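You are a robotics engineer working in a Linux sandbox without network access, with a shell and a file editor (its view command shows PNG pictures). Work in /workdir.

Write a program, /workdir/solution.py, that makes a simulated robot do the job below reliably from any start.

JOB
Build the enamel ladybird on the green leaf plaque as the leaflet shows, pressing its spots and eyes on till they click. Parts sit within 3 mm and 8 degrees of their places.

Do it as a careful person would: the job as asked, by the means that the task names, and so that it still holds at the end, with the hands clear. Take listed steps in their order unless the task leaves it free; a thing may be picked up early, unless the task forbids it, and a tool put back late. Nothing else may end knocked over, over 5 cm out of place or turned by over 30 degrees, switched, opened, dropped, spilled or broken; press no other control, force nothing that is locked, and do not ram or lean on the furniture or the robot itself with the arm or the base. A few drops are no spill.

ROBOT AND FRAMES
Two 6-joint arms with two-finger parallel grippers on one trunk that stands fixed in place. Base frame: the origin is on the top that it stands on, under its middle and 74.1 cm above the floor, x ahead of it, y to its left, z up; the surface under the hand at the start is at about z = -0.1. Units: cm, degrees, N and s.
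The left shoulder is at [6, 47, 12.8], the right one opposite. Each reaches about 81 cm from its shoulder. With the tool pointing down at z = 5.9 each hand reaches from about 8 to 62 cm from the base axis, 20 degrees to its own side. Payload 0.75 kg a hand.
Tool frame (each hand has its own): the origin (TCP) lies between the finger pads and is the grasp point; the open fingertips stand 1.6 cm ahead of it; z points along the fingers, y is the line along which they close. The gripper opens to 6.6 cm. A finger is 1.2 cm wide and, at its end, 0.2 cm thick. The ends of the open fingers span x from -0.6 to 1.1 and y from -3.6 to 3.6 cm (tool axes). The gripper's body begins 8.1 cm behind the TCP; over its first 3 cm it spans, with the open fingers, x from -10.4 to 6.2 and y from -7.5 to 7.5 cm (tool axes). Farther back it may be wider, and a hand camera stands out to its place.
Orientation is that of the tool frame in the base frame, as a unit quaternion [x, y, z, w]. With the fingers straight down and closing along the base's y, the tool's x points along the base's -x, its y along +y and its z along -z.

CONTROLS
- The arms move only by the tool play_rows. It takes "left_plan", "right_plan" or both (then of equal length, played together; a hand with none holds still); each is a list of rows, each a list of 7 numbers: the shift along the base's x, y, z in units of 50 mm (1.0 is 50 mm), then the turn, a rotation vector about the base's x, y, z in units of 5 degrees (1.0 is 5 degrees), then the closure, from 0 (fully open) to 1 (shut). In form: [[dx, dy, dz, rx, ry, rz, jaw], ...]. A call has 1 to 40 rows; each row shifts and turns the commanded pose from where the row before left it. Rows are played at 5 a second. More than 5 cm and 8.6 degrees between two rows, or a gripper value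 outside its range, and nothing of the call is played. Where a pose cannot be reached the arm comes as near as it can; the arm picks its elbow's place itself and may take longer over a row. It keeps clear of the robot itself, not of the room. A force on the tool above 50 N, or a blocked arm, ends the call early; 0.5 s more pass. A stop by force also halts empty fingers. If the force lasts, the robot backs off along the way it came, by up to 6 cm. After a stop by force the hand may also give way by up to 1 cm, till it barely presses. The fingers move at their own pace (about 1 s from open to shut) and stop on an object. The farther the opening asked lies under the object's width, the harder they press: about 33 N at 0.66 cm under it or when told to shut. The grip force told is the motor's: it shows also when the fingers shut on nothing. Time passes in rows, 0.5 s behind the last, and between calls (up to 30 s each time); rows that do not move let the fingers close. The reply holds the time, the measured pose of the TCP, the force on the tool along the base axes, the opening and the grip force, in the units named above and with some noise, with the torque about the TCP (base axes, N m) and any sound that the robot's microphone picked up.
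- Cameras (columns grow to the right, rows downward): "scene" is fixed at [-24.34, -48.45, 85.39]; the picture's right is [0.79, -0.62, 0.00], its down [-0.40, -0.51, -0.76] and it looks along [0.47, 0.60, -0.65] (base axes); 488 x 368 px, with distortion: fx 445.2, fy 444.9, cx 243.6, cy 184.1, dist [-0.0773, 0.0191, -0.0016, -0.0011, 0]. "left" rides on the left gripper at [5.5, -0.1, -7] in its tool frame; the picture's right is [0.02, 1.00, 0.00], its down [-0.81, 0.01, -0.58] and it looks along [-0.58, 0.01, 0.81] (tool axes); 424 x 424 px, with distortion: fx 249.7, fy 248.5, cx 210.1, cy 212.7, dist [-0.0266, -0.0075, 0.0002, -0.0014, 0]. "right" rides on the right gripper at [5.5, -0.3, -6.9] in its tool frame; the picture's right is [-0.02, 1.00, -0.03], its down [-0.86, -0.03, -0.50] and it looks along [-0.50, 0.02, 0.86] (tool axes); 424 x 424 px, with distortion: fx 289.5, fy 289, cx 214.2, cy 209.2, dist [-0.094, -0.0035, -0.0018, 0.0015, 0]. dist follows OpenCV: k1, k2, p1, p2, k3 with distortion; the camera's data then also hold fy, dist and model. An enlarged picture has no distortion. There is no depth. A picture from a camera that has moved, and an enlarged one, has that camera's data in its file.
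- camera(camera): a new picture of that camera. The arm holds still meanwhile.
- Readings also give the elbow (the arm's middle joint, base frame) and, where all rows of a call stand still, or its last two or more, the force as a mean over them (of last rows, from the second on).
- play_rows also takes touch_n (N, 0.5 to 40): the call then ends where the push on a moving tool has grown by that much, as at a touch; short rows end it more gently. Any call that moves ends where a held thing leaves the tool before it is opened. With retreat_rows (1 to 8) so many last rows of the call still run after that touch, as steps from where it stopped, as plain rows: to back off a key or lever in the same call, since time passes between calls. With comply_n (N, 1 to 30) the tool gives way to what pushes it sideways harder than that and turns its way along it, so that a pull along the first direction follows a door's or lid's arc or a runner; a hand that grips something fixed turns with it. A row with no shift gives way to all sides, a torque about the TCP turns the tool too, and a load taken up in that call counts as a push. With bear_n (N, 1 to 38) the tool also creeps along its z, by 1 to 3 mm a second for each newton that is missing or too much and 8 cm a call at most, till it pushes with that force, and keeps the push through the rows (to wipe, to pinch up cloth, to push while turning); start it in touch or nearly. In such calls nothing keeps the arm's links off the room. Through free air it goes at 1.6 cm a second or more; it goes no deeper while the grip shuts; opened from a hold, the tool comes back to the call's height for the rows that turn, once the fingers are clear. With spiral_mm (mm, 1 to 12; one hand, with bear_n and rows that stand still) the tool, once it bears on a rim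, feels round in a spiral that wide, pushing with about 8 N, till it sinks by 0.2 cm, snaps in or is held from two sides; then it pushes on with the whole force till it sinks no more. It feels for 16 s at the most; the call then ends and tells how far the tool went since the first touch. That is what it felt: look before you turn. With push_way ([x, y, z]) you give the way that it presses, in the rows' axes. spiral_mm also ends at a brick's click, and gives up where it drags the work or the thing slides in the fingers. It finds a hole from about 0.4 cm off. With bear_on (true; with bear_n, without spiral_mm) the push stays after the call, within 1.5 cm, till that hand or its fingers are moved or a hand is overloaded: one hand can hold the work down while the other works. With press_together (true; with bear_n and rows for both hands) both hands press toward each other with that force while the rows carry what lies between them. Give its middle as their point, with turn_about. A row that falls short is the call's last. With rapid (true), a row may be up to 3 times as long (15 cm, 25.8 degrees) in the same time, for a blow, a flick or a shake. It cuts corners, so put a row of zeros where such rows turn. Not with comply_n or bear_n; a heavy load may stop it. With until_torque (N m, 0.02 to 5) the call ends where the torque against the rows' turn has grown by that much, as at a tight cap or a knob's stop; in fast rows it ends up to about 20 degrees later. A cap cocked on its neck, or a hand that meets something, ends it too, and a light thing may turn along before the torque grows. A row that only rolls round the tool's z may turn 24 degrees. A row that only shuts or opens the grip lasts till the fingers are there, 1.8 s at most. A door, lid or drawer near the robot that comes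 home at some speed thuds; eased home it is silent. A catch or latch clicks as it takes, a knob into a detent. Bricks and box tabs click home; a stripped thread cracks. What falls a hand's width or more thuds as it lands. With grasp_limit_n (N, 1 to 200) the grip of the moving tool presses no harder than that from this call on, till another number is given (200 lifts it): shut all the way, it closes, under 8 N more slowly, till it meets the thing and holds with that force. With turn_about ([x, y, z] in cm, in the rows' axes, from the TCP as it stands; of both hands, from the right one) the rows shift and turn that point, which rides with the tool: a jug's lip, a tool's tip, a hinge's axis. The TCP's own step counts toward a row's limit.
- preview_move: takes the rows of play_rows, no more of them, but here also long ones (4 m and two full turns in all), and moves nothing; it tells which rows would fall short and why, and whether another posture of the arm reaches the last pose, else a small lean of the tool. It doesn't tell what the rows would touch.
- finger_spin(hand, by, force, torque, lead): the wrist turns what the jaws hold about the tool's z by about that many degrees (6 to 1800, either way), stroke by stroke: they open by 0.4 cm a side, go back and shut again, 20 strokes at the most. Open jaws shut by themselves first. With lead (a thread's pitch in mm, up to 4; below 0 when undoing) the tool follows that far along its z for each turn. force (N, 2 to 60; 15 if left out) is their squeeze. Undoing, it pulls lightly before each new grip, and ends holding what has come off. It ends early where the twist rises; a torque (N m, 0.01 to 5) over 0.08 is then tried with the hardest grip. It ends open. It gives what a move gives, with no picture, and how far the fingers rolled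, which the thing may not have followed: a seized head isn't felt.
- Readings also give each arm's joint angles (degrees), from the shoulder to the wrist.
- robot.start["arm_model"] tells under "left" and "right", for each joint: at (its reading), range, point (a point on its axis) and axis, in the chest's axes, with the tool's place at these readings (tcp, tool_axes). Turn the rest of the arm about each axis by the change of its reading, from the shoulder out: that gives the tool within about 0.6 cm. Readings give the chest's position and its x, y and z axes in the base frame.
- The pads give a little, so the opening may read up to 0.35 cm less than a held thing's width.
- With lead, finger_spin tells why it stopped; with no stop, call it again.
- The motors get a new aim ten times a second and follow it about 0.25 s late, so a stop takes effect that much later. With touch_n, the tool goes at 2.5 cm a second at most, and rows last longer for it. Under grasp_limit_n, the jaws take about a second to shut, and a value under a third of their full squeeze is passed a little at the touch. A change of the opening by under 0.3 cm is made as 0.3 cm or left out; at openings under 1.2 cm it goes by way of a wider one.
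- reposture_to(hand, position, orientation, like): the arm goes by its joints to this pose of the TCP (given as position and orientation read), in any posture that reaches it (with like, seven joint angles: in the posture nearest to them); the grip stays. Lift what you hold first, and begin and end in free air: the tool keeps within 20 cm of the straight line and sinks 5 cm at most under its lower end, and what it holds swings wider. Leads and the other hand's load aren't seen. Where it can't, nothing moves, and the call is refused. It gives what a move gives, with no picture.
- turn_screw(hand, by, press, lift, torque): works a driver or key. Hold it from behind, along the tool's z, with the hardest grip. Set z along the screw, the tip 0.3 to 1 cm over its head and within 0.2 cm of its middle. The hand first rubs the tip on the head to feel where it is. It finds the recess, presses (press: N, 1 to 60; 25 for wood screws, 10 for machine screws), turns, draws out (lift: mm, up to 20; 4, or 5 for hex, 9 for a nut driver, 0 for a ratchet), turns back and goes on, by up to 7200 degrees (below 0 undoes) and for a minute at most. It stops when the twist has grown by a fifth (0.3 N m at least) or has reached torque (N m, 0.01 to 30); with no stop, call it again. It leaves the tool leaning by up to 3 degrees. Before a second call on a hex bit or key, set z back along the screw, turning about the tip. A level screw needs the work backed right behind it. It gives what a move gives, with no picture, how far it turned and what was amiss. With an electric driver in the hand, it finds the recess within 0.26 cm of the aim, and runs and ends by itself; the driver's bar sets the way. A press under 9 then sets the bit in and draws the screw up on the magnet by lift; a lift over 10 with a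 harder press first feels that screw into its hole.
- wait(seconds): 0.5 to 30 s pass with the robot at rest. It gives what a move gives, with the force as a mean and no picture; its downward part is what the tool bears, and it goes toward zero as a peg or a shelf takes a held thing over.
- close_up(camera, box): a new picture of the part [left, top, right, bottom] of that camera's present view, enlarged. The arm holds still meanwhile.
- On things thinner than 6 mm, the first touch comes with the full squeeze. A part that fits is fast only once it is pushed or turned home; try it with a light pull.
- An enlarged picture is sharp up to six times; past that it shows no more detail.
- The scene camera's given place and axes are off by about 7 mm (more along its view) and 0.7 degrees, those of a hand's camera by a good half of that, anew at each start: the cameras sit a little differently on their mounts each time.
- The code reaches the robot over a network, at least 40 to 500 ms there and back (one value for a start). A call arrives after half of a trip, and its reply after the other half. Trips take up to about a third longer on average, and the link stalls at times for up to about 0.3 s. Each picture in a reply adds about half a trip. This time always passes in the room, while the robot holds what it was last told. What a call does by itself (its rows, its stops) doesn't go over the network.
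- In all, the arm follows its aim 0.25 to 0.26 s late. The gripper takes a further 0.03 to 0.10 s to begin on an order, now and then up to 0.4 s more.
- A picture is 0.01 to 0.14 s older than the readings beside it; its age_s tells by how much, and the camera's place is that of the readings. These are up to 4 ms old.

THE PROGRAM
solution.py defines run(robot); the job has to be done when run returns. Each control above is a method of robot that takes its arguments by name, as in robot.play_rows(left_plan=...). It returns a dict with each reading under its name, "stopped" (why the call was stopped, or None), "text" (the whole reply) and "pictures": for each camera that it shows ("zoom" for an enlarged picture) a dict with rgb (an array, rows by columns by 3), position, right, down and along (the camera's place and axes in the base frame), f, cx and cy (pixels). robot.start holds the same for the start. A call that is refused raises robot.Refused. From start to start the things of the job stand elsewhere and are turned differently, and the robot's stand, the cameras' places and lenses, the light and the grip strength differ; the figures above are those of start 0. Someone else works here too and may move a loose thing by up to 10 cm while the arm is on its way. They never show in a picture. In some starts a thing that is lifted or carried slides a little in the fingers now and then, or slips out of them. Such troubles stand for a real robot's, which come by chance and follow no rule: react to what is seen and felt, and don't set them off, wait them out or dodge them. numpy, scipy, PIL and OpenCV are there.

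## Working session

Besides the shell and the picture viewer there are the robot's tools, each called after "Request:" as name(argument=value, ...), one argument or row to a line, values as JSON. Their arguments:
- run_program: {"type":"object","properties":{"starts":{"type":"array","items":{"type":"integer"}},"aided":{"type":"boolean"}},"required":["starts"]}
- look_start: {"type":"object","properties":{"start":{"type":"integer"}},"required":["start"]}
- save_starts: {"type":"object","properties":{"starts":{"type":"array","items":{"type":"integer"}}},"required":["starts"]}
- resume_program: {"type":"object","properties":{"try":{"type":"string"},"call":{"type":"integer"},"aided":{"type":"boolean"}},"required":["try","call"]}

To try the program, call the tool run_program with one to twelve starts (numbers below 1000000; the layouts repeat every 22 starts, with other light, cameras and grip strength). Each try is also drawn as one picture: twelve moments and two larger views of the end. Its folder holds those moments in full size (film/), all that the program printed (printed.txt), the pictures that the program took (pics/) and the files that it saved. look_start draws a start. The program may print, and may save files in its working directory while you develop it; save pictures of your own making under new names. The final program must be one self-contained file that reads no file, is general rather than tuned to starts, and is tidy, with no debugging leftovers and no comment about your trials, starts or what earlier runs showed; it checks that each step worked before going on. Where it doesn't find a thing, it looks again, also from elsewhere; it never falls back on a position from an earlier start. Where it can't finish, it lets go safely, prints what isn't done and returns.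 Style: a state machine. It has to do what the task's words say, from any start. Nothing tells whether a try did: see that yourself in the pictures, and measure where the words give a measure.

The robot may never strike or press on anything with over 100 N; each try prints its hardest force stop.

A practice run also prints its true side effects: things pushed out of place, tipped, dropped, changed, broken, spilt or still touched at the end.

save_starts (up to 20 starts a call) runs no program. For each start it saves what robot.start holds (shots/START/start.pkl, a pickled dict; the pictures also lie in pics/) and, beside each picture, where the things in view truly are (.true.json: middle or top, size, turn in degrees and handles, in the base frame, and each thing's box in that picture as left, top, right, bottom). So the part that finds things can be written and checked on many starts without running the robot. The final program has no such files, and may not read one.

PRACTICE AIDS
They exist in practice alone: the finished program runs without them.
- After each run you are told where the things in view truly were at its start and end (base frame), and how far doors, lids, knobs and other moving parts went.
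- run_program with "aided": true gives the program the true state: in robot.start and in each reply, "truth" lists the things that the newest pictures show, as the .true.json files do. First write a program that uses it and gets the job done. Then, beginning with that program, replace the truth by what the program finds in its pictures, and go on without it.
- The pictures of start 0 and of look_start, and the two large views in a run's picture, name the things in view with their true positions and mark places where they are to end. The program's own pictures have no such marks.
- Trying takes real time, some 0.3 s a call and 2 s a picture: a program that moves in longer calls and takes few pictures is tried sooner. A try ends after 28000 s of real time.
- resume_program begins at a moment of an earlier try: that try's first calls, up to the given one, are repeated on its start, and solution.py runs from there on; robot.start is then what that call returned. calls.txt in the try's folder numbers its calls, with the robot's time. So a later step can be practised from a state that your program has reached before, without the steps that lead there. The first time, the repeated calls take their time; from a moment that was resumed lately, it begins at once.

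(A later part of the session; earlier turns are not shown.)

```bash
cd /workdir && cat src/10_geometry.py src/20_kit.py
```

```text
import collections
import copy
import itertools

import cv2
import numpy as np
from scipy.spatial import ConvexHull
from scipy.spatial.transform import Rotation


# ---------------------------------------------------------------- poses (cm, degrees)

def rot(vector):
    """Rotation matrix of a rotation vector."""
    return cv2.Rodrigues(np.radians(np.asarray(vector, float)))[0]


def rotvec(matrix):
    axis = (matrix - matrix.T)[[2, 0, 1], [1, 2, 0]] / 2
    sine = np.sqrt(axis @ axis)
    if sine < 1e-3 and np.trace(matrix) < 0:
        return Rotation.from_matrix(matrix).as_rotvec(degrees=True)
    return axis * np.degrees(np.arctan2(sine, (np.trace(matrix) - 1) / 2)) / (sine + 1e-15)


def pose(position=(0, 0, 0), turn=(0, 0, 0)):
    """4 x 4 transform; turn is a rotation vector or a matrix."""
    t = np.eye(4)
    t[:3, :3] = turn if np.ndim(turn) == 2 else rot(turn)
    t[:3, 3] = position
    return t


def flat(x, y, z, yaw):
    return pose((x, y, z), (0, 0, yaw))


def inv(t):
    return np.linalg.inv(t)


def apply(t, points):
    return np.asarray(points, float) @ t[:3, :3].T + t[:3, 3]


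def scaling(size):
    return np.diag([size, size, size, 1.0])


def yaw_of(t):
    return np.degrees(np.arctan2(t[1, 0] - t[0, 1], t[0, 0] + t[1, 1]))


def tilt_of(t):
    return np.degrees(np.arccos(np.clip(t[2, 2], -1, 1)))


def wrap(angle):
    return (angle + 180) % 360 - 180


def norm(vector):
    return np.linalg.norm(vector, axis=-1)


def circle(x, y, radius, count=24):
    a = np.arange(count) * 2 * np.pi / count
    return np.c_[x + radius * np.cos(a), y + radius * np.sin(a)]


def level(outline, z):
    return np.c_[outline, np.full(len(outline), z)]


# ---------------------------------------------------------------- solids

class Solid:
    """A convex body, with the rims of its holes or marks as closed lines."""

    def __init__(self, points, rims=()):
        self.points = np.vstack([points, *rims])
        hull = ConvexHull(points)
        self.planes = np.unique(hull.equations.round(5), axis=0)
        self.centre = (points.max(0) + points.min(0)) / 2
        self.radius = norm(points - self.centre).max()
        ends, faces = [], []
        for i, others in enumerate(hull.neighbors):
            for k, j in enumerate(others):
                if i < j and hull.equations[i, :3] @ hull.equations[j, :3] < 0.99999:
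                    ends.append(np.delete(hull.simplices[i], k))
                    faces.append(hull.equations[[i, j]])
        sharp = [a[:3] @ b[:3] < 0.45 for a, b in faces]
        first = len(points)
        for rim in rims:
            face = self.planes[np.argmax(self.planes @ np.append(rim.mean(0), 1))]
            for k in range(len(rim)):
                ends.append((first + k, first + (k + 1) % len(rim)))
                faces.append((face, face))
                sharp.append(True)
            first += len(rim)
        self.ends, self.faces, self.sharp = np.array(ends), np.array(faces), np.array(sharp)

    def at(self, t):
        """A copy that is moved, and perhaps scaled."""
        other, size = copy.copy(self), norm(t[:3, 0])
        other.points, other.centre, other.radius = apply(t, self.points), apply(t, self.centre), size * self.radius
        other.planes, other.faces = size * self.planes @ inv(t), size * self.faces @ inv(t)
        return other

    def edges(self, eye):
        """Index pairs of the outline and the sharp edges that face the eye."""
        facing = (self.faces @ np.append(eye, 1) > 0).sum(1)
        return self.ends[(facing == 1) | ((facing == 2) & self.sharp)]

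    def hides(self, points, eye, margin):
        """Which of the points this body, grown by the margin, hides from the eye."""
        rays = eye - points
        off = norm(np.cross(self.centre - points, rays)) / norm(rays)
        near = np.flatnonzero(off < self.radius + 2 * abs(margin))
        height = points[near] @ self.planes[:, :3].T + self.planes[:, 3] - margin
        slope = rays[near] @ self.planes[:, :3].T + 1e-12
        cut = -height / slope
        enter = np.where(slope < 0, cut, 0).max(1, initial=0)
        leave = np.where(slope > 0, cut, 1).min(1, initial=1)
        hidden = np.zeros(len(points), bool)
        hidden[near] = enter < leave
        return hidden

    def distance(self, points):
        """About how far the points lie outside the body."""
        return (points @ self.planes[:, :3].T + self.planes[:, 3]).max(1)


def clearance(solids, points, enough=5.0):
    """About how far the points stay from all the solids."""
    least = enough
    middle = points.mean(0)
    radius = norm(points - middle).max()
    for solid in solids:
        if norm(solid.centre - middle) - solid.radius - radius < least:
            least = min(least, solid.distance(points).min())
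    return least


def inset(outline, by):
    """A convex outline moved inward."""
    along = np.roll(outline, -1, 0) - outline
    normal = along[:, ::-1] * [-1, 1] / norm(along)[:, None]
    normal *= np.sign(normal[0] @ (outline.mean(0) - outline[0]))
    before = np.roll(normal, 1, 0)
    return outline + by * (normal + before) / (1 + (normal * before).sum(1))[:, None]


def prism(outline, low, high, bevel=0.0, rims=()):
    outline = np.asarray(outline, float)
    layers = [level(outline, low), level(outline, high - bevel)]
    if bevel:
        layers.append(level(inset(outline, bevel), high))
    return Solid(np.vstack(layers), rims)


def lathe(x, y, profile, count=24, rims=()):
    """A turned body from (radius, z) pairs."""
    return Solid(np.vstack([level(circle(x, y, r, count), z) for r, z in profile]), rims)


def box(x0, x1, y0, y1):
    return np.array([(x0, y0), (x1, y0), (x1, y1), (x0, y1)], float)


def mirrored(half):
    return np.vstack([half, np.multiply(half, [1, -1])[::-1]])



def footprint(solids, spacing=0.3):
    """Points along the outline of the solids as seen from above, and their outward normals."""
    hulls = [ConvexHull(solid.points[:, :2]) for solid in solids]
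    points, normals = [], []
    for hull in hulls:
        corners = hull.points[np.append(hull.vertices, hull.vertices[0])]
        way = np.append(0, np.cumsum(norm(np.diff(corners, axis=0))))
        for mark in np.linspace(0, way[-1], int(way[-1] / spacing), endpoint=False):
            point = np.array([np.interp(mark, way, corners[:, 0]), np.interp(mark, way, corners[:, 1]), 1])
            if all((other.equations @ point).max() > -0.01 for other in hulls):
                points.append(point[:2])
                normals.append(hull.equations[np.argmax(hull.equations @ point), :2])
    return np.array(points), np.array(normals)

# ---------------------------------------------------------------- the kit at its nominal size
# Plaque frame: origin on the table under its middle, x toward the ladybird's head.

LEAF_TOP, BODY_TOP, PIN_TOP = 0.9, 2.0, 3.7
SHELL_TOP = BODY_TOP + 1.1
LEG_PINS = [(0.4, 4.0, 62), (-2.6, 4.4, 90), (-5.8, 3.6, 120)]
FEELER_PIN = (7.05, 1.4, 28)
WING_PINS = [(-0.4, 1.9), (-3.9, 2.4), (-7.2, 1.65)]
COLLAR_PIN, HEAD_PIN = (3.05, 2.0), (5.5, 1.3)


def plaque_solids():
    def pin(x, y, low, high):
        return lathe(x, y, [(0.295, low), (0.295, high - 0.17), (0.182, high)], 16,
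                     [level(circle(x, y, 0.182, 16), high)])

    a = np.radians(np.arange(0, 360, 10))
    leaf = np.c_[12.95 * np.cos(a), 11.15 * np.sin(a) * (1 - 0.1 * np.cos(a))]
    body = mirrored([(5.976, 1.783), (3.783, 2.686), (-4.05, 3.053), (-8.179, 1.742)])
    solids = [prism(leaf, 0.24, LEAF_TOP, 0.02), prism(body, LEAF_TOP, 1.97)]
    for side in (1, -1):
        for x, y, heading in LEG_PINS + [FEELER_PIN]:
            solids.append(pin(x, side * y, LEAF_TOP, 1.88))
            for edge in (1, -1):
                guide = level(box(1.83, 2.77, 0.437 * edge, 0.702 * edge), 0)
                guide = apply(flat(x, side * y, 0, side * heading), guide)
                solids.append(prism(guide[:, :2], LEAF_TOP, 1.3))
        solids += [pin(x, side * y, 1.97, PIN_TOP) for x, y in WING_PINS + [HEAD_PIN]]
        solids.append(pin(COLLAR_PIN[0], side * COLLAR_PIN[1], 1.97, 3.0))
    return solids


def plate(outline, holes, thickness):
    return prism(outline, 0, thickness, rims=[level(circle(x, y, 0.352), thickness) for x, y in holes])


def limb_solids(length, foot):
    """Ring about the origin, shaft along x, round foot."""
    return [plate(circle(0, 0, 0.74, 32), [(0, 0)], 0.99),
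            prism(box(0.65, length - foot + 0.1, -0.33, 0.33), 0, 0.94),
            prism(circle(length, 0, foot, 32), 0, 0.92, 0.02)]


def wing_solids(side):
    a = np.linspace(np.arccos(4.38 / 6.79), np.pi - 0.017, 28)
    outline = np.vstack([(1.97, 0.095), np.c_[6.79 * np.cos(a) - 2.41, 5.57 * np.sin(a)]])
    return [plate(outline * [1, side], [(x, side * y) for x, y in WING_PINS], 1.11)]


def collar_solids():
    outline = mirrored([(2.14, 4.18), (3.24, 3.7), (4.04, 2.87)])
    return [plate(outline, mirrored([COLLAR_PIN]), 1.06)]


def head_solids():
    a = np.radians(np.linspace(-90, 90, 25))
    return [plate(np.c_[4.21 + 3.79 * np.cos(a), 2.8 * np.sin(a)], mirrored([HEAD_PIN]), 1.09)]


def spot_solids():
    return [lathe(0, 0, [(0.98, 0), (0.98, 0.8), (0.9, 1.08), (0.8, 1.24), (0.35, 1.39)], 32)]


def eye_solids():
    dome = [(0.792 * np.cos(a), 0.847 + 0.45 * np.sin(a)) for a in np.radians(np.arange(0, 65, 16))]
    return [lathe(0, 0, [(0.792, 0)] + dome, 32), prism(circle(0, 0, 0.34), 1.0, 1.275)]


class Kind:
    """A kind of part. grip is where the pads close on it (x, y, z, yaw), width what they span."""

    def __init__(self, name, colour, solids, grip, width, holes=((0, 0),)):
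        self.name, self.colour, self.solids, self.width = name, colour, solids, width
        self.grip, self.holes = flat(*grip), level(holes, 0)
        self.points = np.vstack([solid.points for solid in solids])
        self.height = self.points[:, 2].max()
        self.round = name in ("spot", "eye")
        self.rim, self.normals = footprint(solids)
        self.middle = np.append((self.rim.max(0) + self.rim.min(0)) / 2, self.height / 2)


class Seat:
    """A part's place on the plaque, and how far its pins stand above that."""

    def __init__(self, kind, place, pin_top):
        self.kind, self.pose, self.pin = kind, flat(*place), pin_top - place[2]
        self.solids = [solid.at(self.pose) for solid in kind.solids]


PLAQUE = plaque_solids()
LEG = Kind("leg", "black", limb_solids(4.82, 0.57), (1.7, 0, 0.33, 0), 0.7)
FEELER = Kind("feeler", "gold", limb_solids(4.08, 0.7), (1.7, 0, 0.33, 0), 0.7)
LEFT_WING = Kind("left wing case", "red", wing_solids(1), (-2.41, 2.83, 0.42, 0), 5.5, mirrored(WING_PINS)[:3])
RIGHT_WING = Kind("right wing case", "red", wing_solids(-1), (-2.41, -2.83, 0.42, 0), 5.5, mirrored(WING_PINS)[3:])
COLLAR = Kind("collar", "white", collar_solids(), (3.09, 0, 0.55, 90), 1.9, mirrored([COLLAR_PIN]))
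HEAD = Kind("head", "black", head_solids(), (6.1, 0, 0.4, 90), 3.77, mirrored([HEAD_PIN]))
SPOT = Kind("spot", "black", spot_solids(), (0, 0, 0.3, 0), 1.96)
EYE = Kind("eye", "white", eye_solids(), (0, 0, 0.3, 0), 1.58)
KINDS = [LEFT_WING, RIGHT_WING, COLLAR, HEAD, LEG, FEELER, SPOT, EYE]

# The leaflet's steps, in their order.
STEPS = [
    [Seat(LEG, (x, side * y, LEAF_TOP, side * way), 1.88) for side in (1, -1) for x, y, way in LEG_PINS],
    [Seat(FEELER, (x, side * y, LEAF_TOP, side * way), 1.88) for side in (1, -1) for x, y, way in [FEELER_PIN]],
    [Seat(kind, (0, 0, BODY_TOP, 0), PIN_TOP) for kind in (LEFT_WING, RIGHT_WING)],
    [Seat(COLLAR, (0, 0, BODY_TOP, 0), 3.0), Seat(HEAD, (0, 0, BODY_TOP, 0), PIN_TOP)],
    [Seat(SPOT, (x, y, SHELL_TOP, 0), PIN_TOP) for x, y in mirrored(WING_PINS)],
    [Seat(EYE, (x, y, SHELL_TOP, 0), PIN_TOP) for x, y in mirrored([HEAD_PIN])],
]
```

```bash
cd /workdir && cat src/80_job.py
```

```text
# ---------------------------------------------------------------- the job

class Job:
    """The state machine: each state is a method that returns the next one."""

    def __init__(self, robot):
        self.robot, self.bench = robot, Bench(robot)
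        self.calibration = Calibration(self.bench.arms)
        self.todo = [seat for step in STEPS for seat in step]
        self.tries = collections.Counter()
        self.arm = self.part = self.grip = self.held = self.aside = None

    def run(self):
        state = self.prepare
        while state:
            state = state()

    @property
    def seat(self):
        return self.todo[0]

    def tried(self, what, most):
        """Counts a try at the present seat, and tells whether there have been too many."""
        self.tries[what, self.seat] += 1
        return self.tries[what, self.seat] > most

    # ---- getting ready

    def prepare(self):
        """Clears the view, and finds each hand's fingers in its own camera."""
        for arm in self.bench.arms:
            self.bench.park(arm)
            pictures = []
            for opening in (3.5, 1.5, FULL_OPENING):
                arm.open_to(opening)
                reach = opening / 2 + 1.3
                pictures.append(arm.look(apply(arm.hand, level(box(-1.5, 1.5, -reach, reach), 1))))
            fit = sight_fingers(pictures, arm.mount)
            if fit.support > 0.45:
                self.calibration.add_fingers(arm, fit)
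        return self.find_plaque

    def find_plaque(self):
        bench, arm = self.bench, self.bench.left
        for x, y, yaw in ((28, 17, 0), (24, 30, -30), (30, 45, 0), (18, 8, -30), (34, 22, -60)):
            bench.travel(arm, flat(x, y, 28, yaw))
            picture = arm.look()
            fit = search_plaque(picture, bench.table, bench.size)
            if fit:
                self.calibration.new_place(picture.camera @ fit.placed)
                self.calibration.add_plaque(arm, picture, fit)
                return self.calibrate
        return self.finish

    def calibrate(self):
        """Looks at the plaque from many postures, to learn where the hands truly are."""
        bench, calibration = self.bench, self.calibration
        for arm, count in ((bench.left, 10), (bench.right, 7)):
            for k, joints in enumerate(varied_postures(arm, calibration.plaque[:3, 3], count)):
                bench.travel(arm, arm.chain.forward(joints))
                placed = calibration.plaque @ scaling(calibration.size)
                picture = arm.look(apply(placed, PLAQUE[0].points), 1.3 if k < 2 else 1.0)
                fit = sight(PLAQUE, picture, inv(picture.camera) @ placed, (3, 3, 3, 4, 4, 4), [picture.fingers],
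                            5 if k < 3 else 2, 0.6)
                fit = sight(PLAQUE, picture, fit.placed, (3, 3, 3, 6, 6, 6), [picture.fingers], 0, 0.2)
                if fit.support > 0.6:
                    calibration.add_plaque(arm, picture, fit)
        bench.table, bench.size, bench.plaque = calibration.table, calibration.size, calibration.plaque
        return self.survey

    def survey(self):
        """Finds the leaflets, to keep clear of them, and then the parts."""
        bench, pictures = self.bench, []
        for arm, ys in ((bench.right, (-8, -18, -30, -42)), (bench.left, (42, 30, 20, 10))):
            for y in ys:
                bench.travel(arm, flat(34 - abs(y - arm.chain.shoulder[1]) / 4, y, 25, 0))
                pictures.append(arm.look())
            bench.casts[arm.side] = np.median([p.rgb[:160:4, ::4] + 10.0 for p in pictures[-4:]], (0, 1, 2))
        bench.fixed += boards(standing_points(pictures, bench.table), bench.table)
        for y, x in itertools.product((52, 34, 16, -2, -20), (16, 35, 54)):
            bench.scan(np.array([x, y]), KINDS)
        return self.choose

    # ---- fetching a part

    def choose(self):
        """Settles which part goes on next, and whether it has to be laid somewhere easier first."""
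        if not self.todo or self.tried("choose", 12):
            return self.finish
        bench, seat = self.bench, self.seat
        wanted = sum(other.kind is seat.kind for other in self.todo)
        parts = sorted((part for part in bench.loose if part.kind is seat.kind), key=lambda part: -part.score)[:wanted]
        if not parts:
            return self.search
        fittings = {}
        for grip, dislike in bench.grips(seat.kind):
            if self._posture(grip) not in fittings:
                fittings[self._posture(grip)] = bench.fitting(seat, grip)[0], dislike, grip
        easiest = min(strain + dislike for strain, dislike, _ in fittings.values())
        ways = [(strain + fittings[self._posture(grip)][0], part, grip)
                for part in parts for strain, grip in bench.takings(bench.left, part)]
        strain, self.part, self.grip = min(ways, key=lambda way: way[0], default=(np.inf, None, None))
        self.arm, self.aside = bench.left, None
        if strain > 1.5 * easiest + (1.2 if not self.tries["relay", seat] else 9):
            ways = [(way[0] + 0.5 * (arm is bench.right), arm, part, way[1])
                    for arm in bench.arms for part in parts for way in bench.takings(arm, part)]
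            for _, arm, part, grip in sorted(ways, key=lambda way: way[0])[:8]:
                yaw = -yaw_of(grip) if seat.kind.round else yaw_of(part.pose)
                aside = bench.free_place(arm, part, grip, yaw)[1]
                if aside is not None:
                    self.arm, self.part, self.grip, self.aside = arm, part, grip, aside
                    return self.pick
        return self.pick if strain < np.inf else self.search

    def _posture(self, grip):
        """What matters of a grip when the part is fitted."""
        return round(grip[2, 0], 2), 0 if self.seat.kind.round else round(yaw_of(grip)) % 360

    def search(self):
        """Looks the table over again, from other places, for the kind of part that is due."""
        if self.tried("search", 3):
            return self.finish
        shift = 6 * self.tries["search", self.seat] - 12
        for y, x in itertools.product((52, 34, 16, -2, -20), (16, 35, 54)):
            self.bench.scan(np.array([x, y]) + shift, [self.seat.kind], (-8, shift))
            if any(part.kind is self.seat.kind for part in self.bench.loose):
                break
        return self.choose

    def _sight_loose(self, slack):
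        """Looks at the part from where the hand is; tells how far off it lay, or None if it is gone."""
        part, arm = self.part, self.arm
        picture = arm.look(apply(part.placed, part.kind.points), 1.2 + (0.8 + 2 * slack) / np.ptp(part.kind.rim))
        fit = fit_lying(part.kind, part.size, [picture], raised(part.pose, self.bench.table - part.pose[2, 3]), slack, 0.15)
        if fit.support < 0.5:
            return None
        before, part.pose = part.middle, fit.pose
        return norm(part.middle - before)

    def pick(self):
        bench, arm, part = self.bench, self.arm, self.part
        width = part.kind.width * bench.size
        bench.travel(arm, bench.hover(part.pose @ self.grip))
        arm.open_to(width + ROOMY)
        if self._sight_loose(1.0) is None:
            return self.relocate
        for height in (2.8, 2.0):
            arm.slide(raised(part.pose @ self.grip, height), 0.7 if height > 2 else 0.2)
        if self._sight_loose(0.4) is None:
            return self.relocate
        arm.lower(np.zeros(3), (part.pose @ self.grip)[:3, 3], 1.0, 0.12)
        off = self._sight_loose(0.3)
        miss = gap(part.pose @ self.grip, arm.hand)[:3]
        if off is None or miss[2] > 0.2:
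            return self.relocate
        arm.open_to(0)
        miss[2] = gap(part.pose @ self.grip, arm.hand)[2]
        self.held = self.gripped = pose(-arm.hand[:3, :3].T @ miss * [1, 0, 1]) @ inv(self.grip)
        if not -0.5 < arm.opening - width < 0.2:
            arm.open_to(width + ROOMY)
            return self.relocate
        bench.loose.remove(part)
        arm.lift(bench.table + CARRY - arm.hand[2, 3])
        if not self._sight_held():
            return self.lost
        return self.fit if self.aside is None else self.lay_aside

    def _sight_held(self, picture=None):
        """Finds how the part sits in the fingers; tells whether it is still there."""
        arm, part = self.arm, self.part
        if arm.opening < part.kind.width * part.size - 0.5:
            return False
        part.pose = arm.hand @ self.held
        picture = picture or arm.look(apply(part.placed, part.kind.points), 1.3)
        pads = self.bench.sized(part.kind.grip) if not part.kind.round else flat(0, 0, 0.5, yaw_of(self.grip))

        def held(x):
            return self.gripped @ pads @ pose(x[:3], x[3:]) @ inv(pads)

        fit = Fit(part.kind.solids, [picture], lambda x: [inv(arm.mount) @ held(x) @ scaling(part.size)],
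                  (0.3, 0.03, 0.03, 0.3, 0.5, 0.01 if part.kind.round else 0.3), [[picture.fingers]], 0.3, 0.12)
        self.held = held(fit.x)
        return True

    def relocate(self):
        """The part is not where it was: looks round that place."""
        bench = self.bench
        if self.part in bench.loose:
            bench.loose.remove(self.part)
        self.arm.lift(max(bench.table + CARRY - self.arm.hand[2, 3], 0))
        bench.scan(self.part.middle, KINDS)
        return self.choose

    def lost(self):
        """The part has left the fingers."""
        return self.relocate

    def lay_aside(self):
        bench, arm, part = self.bench, self.arm, self.part
        bench.travel(arm, bench.hover(self.aside @ self.grip))
        if not self._sight_held():
            return self.lost
        for height in (2.0, 1.0):
            arm.slide(raised(self.aside @ inv(self.held), height), 0.7 if height > 1 else 0.2)
        under = part.kind.middle * [1, 1, 0] * bench.size
        arm.lower(apply(self.held, under), apply(self.aside, under), -1)
        part.pose = arm.hand @ self.held
        part.pose = flat(*part.pose[:2, 3], bench.table, yaw_of(part.pose))
        arm.open_to(part.kind.width * bench.size + ROOMY)
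        arm.lift(CARRY)
        part.score = 2.0
        bench.loose.append(part)
        self.tries["relay", self.seat] += 1
        return self.choose

    # ---- building

    def _sight_plaque(self, holding=True):
        """Finds the plaque anew around the seat, as the left hand's camera now has it."""
        bench, arm, seat = self.bench, self.bench.left, self.seat
        around = apply(bench.placed @ seat.pose, np.vstack([hole + level(circle(0, 0, 3.5, 8), 0) for hole in seat.kind.holes]))
        picture = arm.look(around)
        screens = [picture.fingers]
        if holding:
            screens.append((seat.kind.solids, inv(arm.mount) @ self.held @ scaling(bench.size), 0.08))
        pivot = pose(apply(seat.pose, seat.kind.holes.mean(0)) * bench.size)

        def where(x):
            return raised(bench.plaque, bench.table - bench.plaque[2, 3]) @ pivot @ flat(*x) @ inv(pivot)

        fit = Fit(bench.built, [picture], lambda x: [inv(picture.camera) @ where(x) @ scaling(bench.size)],
                  (0.3, 0.3, 0.04, 0.5), [screens], 0.5, 0.12)
        if fit.support > 0.4:
            bench.plaque = where(fit.x)
        return fit.support > 0.4

    def fit(self):
        """Brings the part's holes over their pins and lowers it on them."""
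        bench, arm, seat, kind = self.bench, self.arm, self.seat, self.seat.kind
        where = bench.fitting(seat, self.grip)[1]
        pin, holes = seat.pin * bench.size, kind.holes.mean(0) * bench.size
        bench.travel(arm, bench.hover(bench.plaque @ where @ self.grip))
        if not self._sight_plaque():
            return self.finish
        for height in (1.3, 0.8, 0.7, 0.6):
            target = raised(bench.plaque @ where @ inv(self.held), pin + height)
            if height > 0.75 or abs(gap(arm.hand, target)[3:]).max() > 0.6:
                arm.slide(target, 0.5 if height > 1 else 0.15)
        if not self._sight_held():
            return self.lost
        if not self._sight_plaque():
            return self.finish
        things = [solid.at(bench.placed) for solid in bench.built]
        tips = apply(bench.plaque @ where @ inv(self.held), finger_points(kind.width * bench.size))
        short = next(h for h in np.arange(0, 3, 0.03) if clearance(things, tips + [0, 0, h]) > 0.03)
        goal = apply(bench.plaque @ where, holes) + [0, 0, short]
        self.height = short + arm.lower(apply(self.held, holes), goal, pin - short)
        if self.height > pin - 0.25 and not kind.round:
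            arm.lift(2.0)
            return self.finish if self.tried("fit", 4) else self.fit
        return self.press if kind.round else self.release

    def press(self):
        arm, force = self.arm, 0
        for force in range(6, 43, 6):
            arm.push(force - 6, force)
            if "click" in arm.reply["text"]:
                break
        arm.push(force, 0)
        return self.release

    def release(self):
        bench, arm = self.bench, self.arm
        arm.open_to(self.seat.kind.width * bench.size + LET_GO)
        arm.lift(bench.table + CARRY - arm.hand[2, 3])
        return self.check

    def check(self):
        bench, arm, seat = self.bench, self.bench.left, self.seat
        arm.open_to(FULL_OPENING)
        bench.seated.append(seat)
        self._sight_plaque(False)
        picture = arm.look(apply(bench.placed @ seat.pose, seat.kind.points), 1.4)
        placed = inv(picture.camera) @ bench.placed
        fit = sight(seat.kind.solids, picture, placed @ seat.pose, (0.2, 0.2, 0.3, 2, 2, 2),
                    [picture.fingers, (bench.built[:-len(seat.solids)], placed, -0.02)], 0, 0.2)
        self.todo.remove(seat)
        return self.choose

    def finish(self):
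        for arm in self.bench.arms:
            self.bench.park(arm)
        if self.todo:
            print("Not done:", ", ".join(seat.kind.name for seat in self.todo))


def run(robot):
    Job(robot).run()
```

```bash
cd /workdir && cat src/30_vision.py src/40_arm.py
```

```text
# ---------------------------------------------------------------- fitting solids to pictures

class Picture:
    """An undistorted picture; points are given in its camera's frame."""

    def __init__(self, data):
        self.rgb = np.asarray(data["rgb"])
        self.f = float(data["f"])
        self.middle = np.array([data["cx"], data["cy"]], float) - 0.5
        self.shape = np.array(self.rgb.shape[1::-1])
        axes = np.column_stack([data["right"], data["down"], data["along"]])
        self.told = pose(data["position"], Rotation.from_matrix(axes).as_matrix())
        self.tone = cv2.GaussianBlur(np.sqrt(self.rgb.astype(np.float32) + 40) * 22, (0, 0), 0.7)

    def project(self, points):
        return self.middle + self.f * points[..., :2] / np.maximum(points[..., 2:], 0.1)

    def ray(self, pixels):
        xy = (np.asarray(pixels, float) - self.middle) / self.f
        return np.concatenate([xy, np.ones_like(xy[..., :1])], -1)

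    def shows(self, pixels, margin=3):
        return ((pixels > margin) & (pixels < self.shape - 1 - margin)).all(-1)

    def sample(self, pixels, image=None):
        image = self.tone if image is None else image
        return cv2.remap(image, pixels.astype(np.float32), None, cv2.INTER_LINEAR,
                         borderMode=cv2.BORDER_REPLICATE)

    def edges_near(self, pixels, normals, reach):
        """Offsets and strengths of the colour steps along each normal."""
        steps = np.arange(-reach - 2, reach + 3)
        line = pixels[:, None] + steps[:, None] * normals[:, None]
        side = (normals[:, ::-1] * [1, -1])[:, None]
        strips = [self.sample(line + k * side) for k in (-2, -1, 0, 1, 2)]
        mean = sum(strips) / 5
        across = norm(mean[:, 2:] - mean[:, :-2])
        along = norm(strips[4] - strips[0])[:, 2:-2] / 2
        left, peak, right = across[:, :-2], across[:, 1:-1], across[:, 2:]
        found = (peak > left) & (peak >= right) & (peak > 1.3 * along)
        shift = 0.5 * (right - left) / np.maximum(2 * peak - left - right, 1e-3)
        strength = np.where(found, np.maximum(peak - EDGE_NOISE, 0), 0)
        return steps[2:-2] + np.clip(shift, -0.5, 0.5), strength


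EDGE_NOISE = 2.5


def outline_samples(solids, placed, picture, screens=(), spacing=5.0):
    """Points on the visible edges of the solids (their frame), and the edges' ways.

    placed takes the solids into the camera's frame; screens are (solids, placed,
    margin) of other things that may stand in the way.
    """
    eye = inv(placed)[:3, 3]
    ends = np.vstack([solid.points[solid.edges(eye)] for solid in solids])
    seen = apply(placed, ends)
    pixels = picture.project(seen)
    length = np.minimum(norm(pixels[:, 1] - pixels[:, 0]), 1500) * (seen[..., 2].min(1) > 1)
    length *= (pixels.max(1) > 0).all(1) & (pixels.min(1) < picture.shape).all(1)
    total = np.cumsum(length)
    marks = np.arange(spacing / 2, total[-1], spacing)
    edge = np.searchsorted(total, marks)
    ways = ends[edge, 0] - ends[edge, 1]
    points = ends[edge, 1] + ways * ((total[edge] - marks) / length[edge])[:, None]
    keep = picture.shows(picture.project(apply(placed, points)))
    points, ways = points[keep], ways[keep]
    for bodies, where, margin in [(solids, placed, -0.004), *screens]:
        back = inv(where)
        local = apply(back @ placed, points)
        keep = ~np.any([body.hides(local, back[:3, 3], margin) for body in bodies], 0)
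        points, ways = points[keep], ways[keep]
    return points, ways / norm(ways)[:, None]


def outline_pixels(points, ways, placed, picture):
    pixels = picture.project(apply(placed, points))
    along = picture.project(apply(placed, points + 0.01 * ways)) - pixels
    return pixels, along[:, ::-1] * [1, -1] / (norm(along)[:, None] + 1e-9)


def best_shift(picture, pixels, normals, reach):
    """The shift in the picture, within reach, that lays an outline best on its edges."""
    shrink = max(1.0, reach / 24)
    tone = cv2.resize(picture.tone, None, fx=1 / shrink, fy=1 / shrink, interpolation=cv2.INTER_AREA)
    gx, gy = cv2.Sobel(tone, -1, 1, 0) / 4, cv2.Sobel(tone, -1, 0, 1) / 4
    whole = (gx * gx + gy * gy).sum(2) + 1e-6
    r = int(np.ceil(reach / shrink))
    cells = np.round((pixels + 0.5) / shrink - 0.5).astype(int).clip(0, np.array(whole.shape[::-1]) - 1)
    bins = np.round(np.arctan2(normals[:, 1], normals[:, 0]) / np.pi * 12).astype(int) % 12
    score = np.zeros((2 * r + 1, 2 * r + 1))
    for k in np.unique(bins):
        part = ((gx * np.cos(k * np.pi / 12) + gy * np.sin(k * np.pi / 12)) ** 2).sum(2)
        answer = (part / whole) ** 4 * part / (part + 100)
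        answer = np.pad(cv2.GaussianBlur(answer, (0, 0), 1.0), r)
        for u, v in cells[bins == k]:
            score += answer[v:v + 2 * r + 1, u:u + 2 * r + 1]
    grid = np.mgrid[-r:r + 1, -r:r + 1]
    score *= 1 - 0.15 * (grid ** 2).sum(0) / r ** 2
    v, u = np.unravel_index(score.argmax(), score.shape)
    return np.array([u - r, v - r]) * shrink


class Fit:
    """Moves solids till their edges lie on those of one or more pictures.

    place(x) gives, for each picture, the solids' transform into its camera's frame.
    x starts at zero and is expected within spread. slack is how far off (cm) the
    solids may be at first. support tells what share of their edges was found.
    """

    def __init__(self, solids, pictures, place, spread, screens=None, slack=0.0, blur=0.12):
        self.solids, self.pictures, self.place = solids, pictures, place
        self.screens = screens or [()] * len(pictures)
        self.spread = np.asarray(spread, float)
        self.x = np.zeros(len(self.spread))
        self.information = np.diag(self.spread ** -2)
        self.support, self.count = 0.0, 0
        if slack:
            self._slide(slack)
        for width in (blur, blur / 2.5, 0):
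            self._settle(width)

    def _samples(self):
        """For each picture: it, the outline's pixels, normals, pixels per cm and Jacobian."""
        steps = self.spread * 1e-3
        nudged = [self.place(self.x + step) for step in np.diag(steps)]
        for k, (picture, placed) in enumerate(zip(self.pictures, self.place(self.x))):
            points, ways = outline_samples(self.solids, placed, picture, self.screens[k])
            if len(points) < 60:
                points, ways = outline_samples(self.solids, placed, picture, self.screens[k], 2.0)
            if len(points) < 6:
                continue
            pixels, normals = outline_pixels(points, ways, placed, picture)
            moved = [picture.project(apply(other[k], points)) - pixels for other in nudged]
            zoom = picture.f / np.median(apply(placed, points)[:, 2])
            yield picture, pixels, normals, zoom, np.stack(moved, -1) / steps

    def _solve(self, rows, values, weights):
        prior = self.spread ** -2
        self.information = (rows.T * weights) @ rows + np.diag(prior)
        return np.linalg.solve(self.information, (rows.T * weights) @ values - prior * self.x)

    def _slide(self, slack):
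        for picture, pixels, normals, zoom, jacobian in self._samples():
            shift = best_shift(picture, pixels, normals, slack * zoom)
            rows = jacobian.reshape(-1, len(self.x))
            self.x = self.x + self._solve(rows, np.tile(shift, len(pixels)), 4 / len(pixels))
            return

    def _settle(self, width):
        found = []
        for picture, pixels, normals, zoom, jacobian in self._samples():
            sigma = max(width * zoom, 1.2)
            offsets, strength = picture.edges_near(pixels, normals, int(2.5 * sigma + 2))
            found.append((np.einsum("nk,nkp->np", normals, jacobian), offsets,
                          strength / (strength + 12), sigma))
        if not found:
            self.support, self.count = 0.0, 0
            return
        rows = np.vstack([item[0] for item in found])
        step = np.zeros(len(self.x))
        for narrow in (1, 1, 0.85, 0.7, 0.6, 0.5, 0.5, 0.5):
            values, weights, hits = [], [], []
            for own, offsets, trust, sigma in found:
                sigma = max(sigma * narrow, 0.8)
                miss = offsets - (own @ step)[:, None]
                pull = trust * np.exp(-0.5 * (miss / sigma) ** 2)
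                total = pull.sum(1)
                values.append((pull * offsets).sum(1) / (total + 1e-9))
                weights.append(total / (total + 0.25) / sigma ** 2 * 0.3)
                hits.append(((trust > 0.1) & (abs(miss) < 1.5)).any(1))
            step = self._solve(rows, np.concatenate(values), np.concatenate(weights))
        self.x = self.x + step
        self.count = len(rows)
        self.support = np.concatenate(hits).mean()


# ---------------------------------------------------------------- the arms
# Hand frame: origin between the fingertips' ends, z toward the wrist, camera on the -x side.

TOOL_TO_HAND = pose((0.23, 0, 1.9), np.diag([-1.0, 1.0, -1.0]))
HAND_TO_TOOL = inv(TOOL_TO_HAND)
REAL_JOINTS = [0, 1, 3, 4, 5, 6]
FRICTION = np.array([0.32, 0.6, 0.36, 0.2, 0.2, 0.45])      # lead of a joint's aim before it moves
STIFFNESS = np.array([43, 265, 227, 78, 37, 10.4]) * 1.745   # N cm per degree
FULL_OPENING, FULL_STRETCH = 6.63, 58.5
SETTLED = np.array([0.012, 0.012, 0.02, 0.1, 0.1, 0.1])
GRIPPER = np.array([(x, y, z) for x in np.linspace(-6, 10.6, 6) for y in np.linspace(-7.5, 7.5, 5) for z in (10, 14)]
                   + [(x, y, z) for x, z in ((-4, 7.5), (-8, 8.5), (-9, 13)) for y in (-2.5, 2.5)])


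def gap(now, target):
    """Shift and rotation vector from one pose to another, in base axes."""
    return np.r_[target[:3, 3] - now[:3, 3], rotvec(target[:3, :3] @ now[:3, :3].T)]


def moved(t, by):
    """A pose shifted, and turned about its own origin, in base axes."""
    return pose(t[:3, 3] + by[:3], rot(by[3:]) @ t[:3, :3])


def raised(t, height):
    return pose((0, 0, height)) @ t


def finger(inner, side, length):
    """The end of a finger, without the edges where it is cut off."""
    solid = Solid(np.vstack([level(box(-0.467 - 0.282 * z, 0.467 + 0.153 * z, side * (inner + 0.015 * z),
                                       side * (inner + 0.167 + 0.247 * z)), z) for z in (0, length)]))
    real = solid.points[solid.ends][..., 2].min(1) < length
    solid.ends, solid.faces, solid.sharp = solid.ends[real], solid.faces[real], solid.sharp[real]
    return solid


def finger_solids(opening):
    return [finger(opening / 2 + 0.06, side, 8.0) for side in (1, -1)]


def finger_points(opening):
    """Points on the fingers' corners, for keeping them off things."""
    return np.array([(x, side * (opening / 2 + y), z) for z in (0, 0.35, 0.7, 1.4, 2.2, 3, 5)
                     for x in (-0.467 - 0.282 * z, 0, 0.467 + 0.153 * z)
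                     for y in (0.06, 0.23 + 0.247 * z) for side in (1, -1)])


class Chain:
    """One arm's kinematics, from joint angles to the hand frame and back."""

    def __init__(self, start, side):
        model = start["arm_model"][side]
        chest = pose(np.subtract(start[side + "_position"], model["tcp"]))
        self.zero, self.range, points, axes = (np.array(model[key], float)[REAL_JOINTS]
                                               for key in ("at", "range", "point", "axis"))
        self.points, self.axes = apply(chest, points), axes / norm(axes)[:, None]
        turn = Rotation.from_matrix(np.transpose(model["tool_axes"])).as_matrix()
        self.hand = chest @ pose(model["tcp"], turn) @ TOOL_TO_HAND
        self.shoulder = self.points[1]
        self.wrist = apply(inv(self.hand), self.points[4])

    def jacobian(self, joints):
        """The hand's pose, and its shift and turn per degree of each joint."""
        t, points, axes = np.eye(4), [], []
        for point, axis, angle in zip(self.points, self.axes, joints - self.zero):
            points.append(t[:3, :3] @ point + t[:3, 3])
            axes.append(t[:3, :3] @ axis)
            turn = rot(axis * angle)
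            t = t @ pose(point - turn @ point, turn)
        t = t @ self.hand
        return t, np.vstack([np.radians(np.cross(axes, t[:3, 3] - points)).T, np.transpose(axes)])

    def forward(self, joints):
        return self.jacobian(joints)[0]

    def inverse(self, target, joints, weights=(1, 1, 1, 0.3, 0.3, 0.3), hold=0.0):
        """Joint angles near the given ones that come closest to the target."""
        first, weights = joints, np.array(weights, float)
        for _ in range(30):
            hand, jacobian = self.jacobian(joints)
            rows = jacobian * weights[:, None]
            step = np.linalg.solve(rows.T @ rows + (hold + 1e-5) * np.eye(6),
                                   rows.T @ (gap(hand, target) * weights) + hold * (first - joints))
            joints = joints + step * min(1, 20 / (abs(step).max() + 1e-9))
            joints[:5] = np.clip(joints[:5], *self.range[:5].T)
            if abs(step).max() < 0.01:
                break
        return joints

    def bearing(self, point):
        return np.degrees(np.arctan2(*(point - self.shoulder)[1::-1]))

    def stretch(self, hand):
        return norm(apply(hand, self.wrist) - self.shoulder)

    def _polar(self, joints):
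        """The hand's bearing, reach, height, yaw (with whole turns) and lean."""
        hand = self.forward(joints)
        turned = yaw_of(self.hand) + (joints - self.zero)[[0, 5]] @ np.sign(self.axes[[0, 5], 2])
        lean = rotvec(rot((0, 0, -yaw_of(hand))) @ hand[:3, :3])
        return np.r_[self.bearing(hand[:3, 3]), norm(hand[:2, 3] - self.shoulder[:2]), hand[2, 3],
                     turned + wrap(yaw_of(hand) - turned), lean]

    def route(self, begin, end, drawn_in=0.0):
        """Joint angles along a way round the shoulder that keeps a held part level.

        With drawn_in the hand first comes that share of the way to an easy reach.
        """
        stops = [self._polar(begin), self._polar(end)]
        if drawn_in:
            stops[1:1] = [stop + drawn_in * (28 - stop[1]) * np.eye(7)[1] for stop in stops]
        route = [begin]
        for a, b in zip(stops, stops[1:]):
            count = int(max(abs(b - a) / [2.5, 2, 2, 5, 3, 3, 3])) + 1
            for bearing, reach, z, yaw, *lean in np.linspace(a, b, count + 1)[1:]:
                place = rot((0, 0, bearing)) @ [reach, 0, z] + self.shoulder * [1, 1, 0]
                hand = flat(*place, yaw) @ pose(turn=lean)
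                excess = max(self.stretch(hand) - FULL_STRETCH - 0.5, 0)
                hand[:3, 3] -= rot((0, 0, bearing)) @ [1.1 * excess, 0, 0]
                route.append(self.inverse(hand, route[-1]))
        return route

    def solve(self, target):
        """Elbow-up joint angles for a pose, or None if it is not comfortably in reach."""
        wrist = apply(target, self.wrist)
        if self.stretch(target) > FULL_STRETCH:
            return None
        joints = np.array([0.0, 5.0, 100.0, 0.0, 75.0, 0.0])
        joints[0] = self.zero[0] + self.axes[0, 2] * (self.bearing(wrist) - self.bearing(self.points[4]))
        hand, jacobian = self.jacobian(joints)
        joints[5] = np.sign(jacobian[5, 5]) * yaw_of(target @ inv(hand))
        joints = self.inverse(target, joints)
        joints[5] = wrap(joints[5])
        inside = (joints > self.range[:, 0] + 9).all() and (joints < self.range[:, 1] - 9).all()
        if inside and joints[4] > 15 and abs(gap(self.forward(joints), target)).max() < 0.05:
            return joints
        return None


class Arm:
    """An arm with its camera. Poses are true ones, as far as it has been calibrated."""

    def __init__(self, robot, side):
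        self.robot, self.side = robot, side
        self.chain = Chain(robot.start, side)
        self.offsets = np.zeros(6)      # true joint angles minus read ones
        self.lead = np.zeros(6)         # the joints' aims minus their angles, within friction
        self.jaw = 0.0
        self.read(robot.start)
        self.told_mount = inv(self.hand) @ Picture(robot.start["pictures"][side]).told
        self.mount = self.told_mount

    def read(self, reply):
        told = pose(reply[self.side + "_position"],
                    Rotation.from_quat(reply[self.side + "_orientation"]).as_matrix())
        rounded = np.array(reply[self.side + "_joint angles"], float)[REAL_JOINTS]
        self.angles = self.chain.inverse(told @ TOOL_TO_HAND, rounded, (100, 100, 100, 25, 25, 25), 900)
        self.opening = reply[self.side + "_gripper_width"]
        self.force = np.array(reply[self.side + "_force"], float)
        self.reply = reply

    @property
    def joints(self):
        return self.angles + self.offsets

    @property
    def hand(self):
        return self.chain.forward(self.joints)

    @property
    def camera(self):
        return self.hand @ self.mount

    def play(self, steps, **options):
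        """Plays rows given as shifts (cm) and turns (degrees) of the tool."""
        rows = []
        for step in np.asarray(steps, float):
            count = int(max(norm(step[:3]) / 4, norm(step[3:]) / 7)) + 1
            rows += [(step / count / 5).tolist() + [self.jaw]] * count
        for first in range(0, len(rows), 40):
            self.read(self.robot.play_rows(**{self.side + "_plan": rows[first:first + 40]}, **options))
            if self.reply["stopped"]:
                return False
        return True

    def play_aims(self, aims, **options):
        """Moves the joints' aims through these angles, the first being the present ones."""
        tools = [self.chain.forward(aim) @ HAND_TO_TOOL for aim in aims]
        return self.play([gap(a, b) for a, b in zip(tools, tools[1:])], **options)

    def open_to(self, opening):
        self.jaw = float(np.clip(1 - opening / FULL_OPENING, 0, 1))
        for _ in range(4):
            before = self.opening
            self.play(np.zeros((2, 6)))
            if abs(self.opening - before) < 0.1 or abs(self.opening - opening) < 0.1:
                break

    def follow(self, path, turn=True):
        """Leads the hand through nearby poses, a row each, aiming ahead for the friction.

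        Rows that turn are less exact than those that only shift, so fine moves do not turn.
        """
        joints, lead = self.joints, self.lead
        steps = []
        for target in path:
            hand, jacobian = self.chain.jacobian(joints)
            wanted, back = gap(hand, target), np.linalg.inv(jacobian)
            step, went = np.zeros(6), np.zeros(6)
            for _ in range(150):
                miss = (wanted - jacobian @ went) * [1, 1, 1, turn, turn, turn]
                step += 0.6 * (miss - np.clip(miss, -SETTLED, SETTLED))
                ahead = lead + back @ step
                went = ahead - np.clip(ahead, -FRICTION, FRICTION)
            joints, lead = joints + went, ahead - went
            steps.append(gap(hand @ HAND_TO_TOOL, moved(hand, step) @ HAND_TO_TOOL) if turn else step)
        done = self.play(steps)
        self.lead = np.clip(lead + joints - self.joints, -FRICTION, FRICTION)
        return done

    def slide(self, target, pace=1.0, turn=True):
        """A straight move, pace cm a row."""
        hand = self.hand
        way = gap(hand, target)
        count = int(max(norm(way[:3]) / pace, norm(way[3:]) / 4)) + 1
        return self.follow([moved(hand, way * (k + 1) / count) for k in range(count)], turn)

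    def lift(self, height):
        """Straight up, slowly at first."""
        hand = self.hand
        self.slide(raised(hand, min(height, 0.8)), 0.12, turn=False)
        return self.slide(raised(hand, height), 0.8, turn=False)

    def lower(self, point, goal, gate, within=0.06):
        """Brings a point of the hand frame straight down on the goal, and tells how far above it ended.

        It passes the height gate only when it is centred, and gives up where something bears it.
        """
        waited = stalled = 0
        for _ in range(60):
            miss = goal - apply(self.hand, point)
            height = -miss[2]
            if height < 0.05 or stalled > 7:
                break
            step = min(np.clip(0.4 * (height - gate), 0.08, 0.4), height)
            if gate - 0.05 < height < gate + 0.2 and norm(miss[:2]) > within and waited < 6:
                step, waited = 0, waited + 1
            self.follow([moved(self.hand, np.r_[miss[:2], -step, 0, 0, 0])], turn=False)
            sunk = height + goal[2] - apply(self.hand, point)[2]
            stalled = 0 if sunk > 0.03 else stalled + (step > 0)
        return apply(self.hand, point)[2] - goal[2]

    def push(self, before, after):
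        """Changes the force with which the hand bears down (N), by what each joint has to give."""
        give = -np.degrees(self.chain.jacobian(self.joints)[1][2]) / STIFFNESS
        forces = np.r_[np.linspace(before, after, int(abs(after - before) / 2) + 2), after, after]
        return self.play_aims([self.angles + give * force for force in forces])

    def swing(self, route):
        """Plays a route of joint angles through free air."""
        leads = [self.lead]
        for step in np.diff(route, axis=0):
            leads.append(np.clip(leads[-1] + step, -FRICTION, FRICTION))
        aims = [joints - self.offsets + lead for joints, lead in zip(route, leads)]
        self.lead = leads[-1]
        return self.play_aims(aims + aims[-1:])

    def look(self, points=None, margin=1.15):
        """A picture of the whole view, or enlarged around these points."""
        low, high = np.zeros(2), np.full(2, 424.0)
        if points is not None:
            data = self.robot.start["pictures"][self.side]
            seen = apply(inv(self.camera), points)
            xy = np.clip(seen[:, :2] / np.maximum(seen[:, 2:], 1), -1.1, 1.1)
            r2 = (xy ** 2).sum(1, keepdims=True)
            xy *= 1 + data["dist"][0] * r2 + data["dist"][1] * r2 ** 2
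            pixels = np.clip(xy * data["f"] + [data["cx"], data["cy"]], low, high)
            side = np.clip(np.ptp(pixels, axis=0).max() * margin, high[0] / 5.5, high[0])
            low = np.clip((pixels.max(0) + pixels.min(0) - side) / 2, 0, high - side)
            high = low + side
        reply = self.robot.close_up(camera=self.side, box=[float(v) for v in (*low, *high)])
        picture = Picture(reply["pictures"]["zoom"])
        self.angles = self.chain.inverse(picture.told @ inv(self.told_mount), self.angles)
        picture.side, picture.camera = self.side, self.camera
        picture.angles, picture.opening = self.angles, self.opening
        picture.fingers = (finger_solids(self.opening), inv(self.mount), 0.12)
        return picture
```

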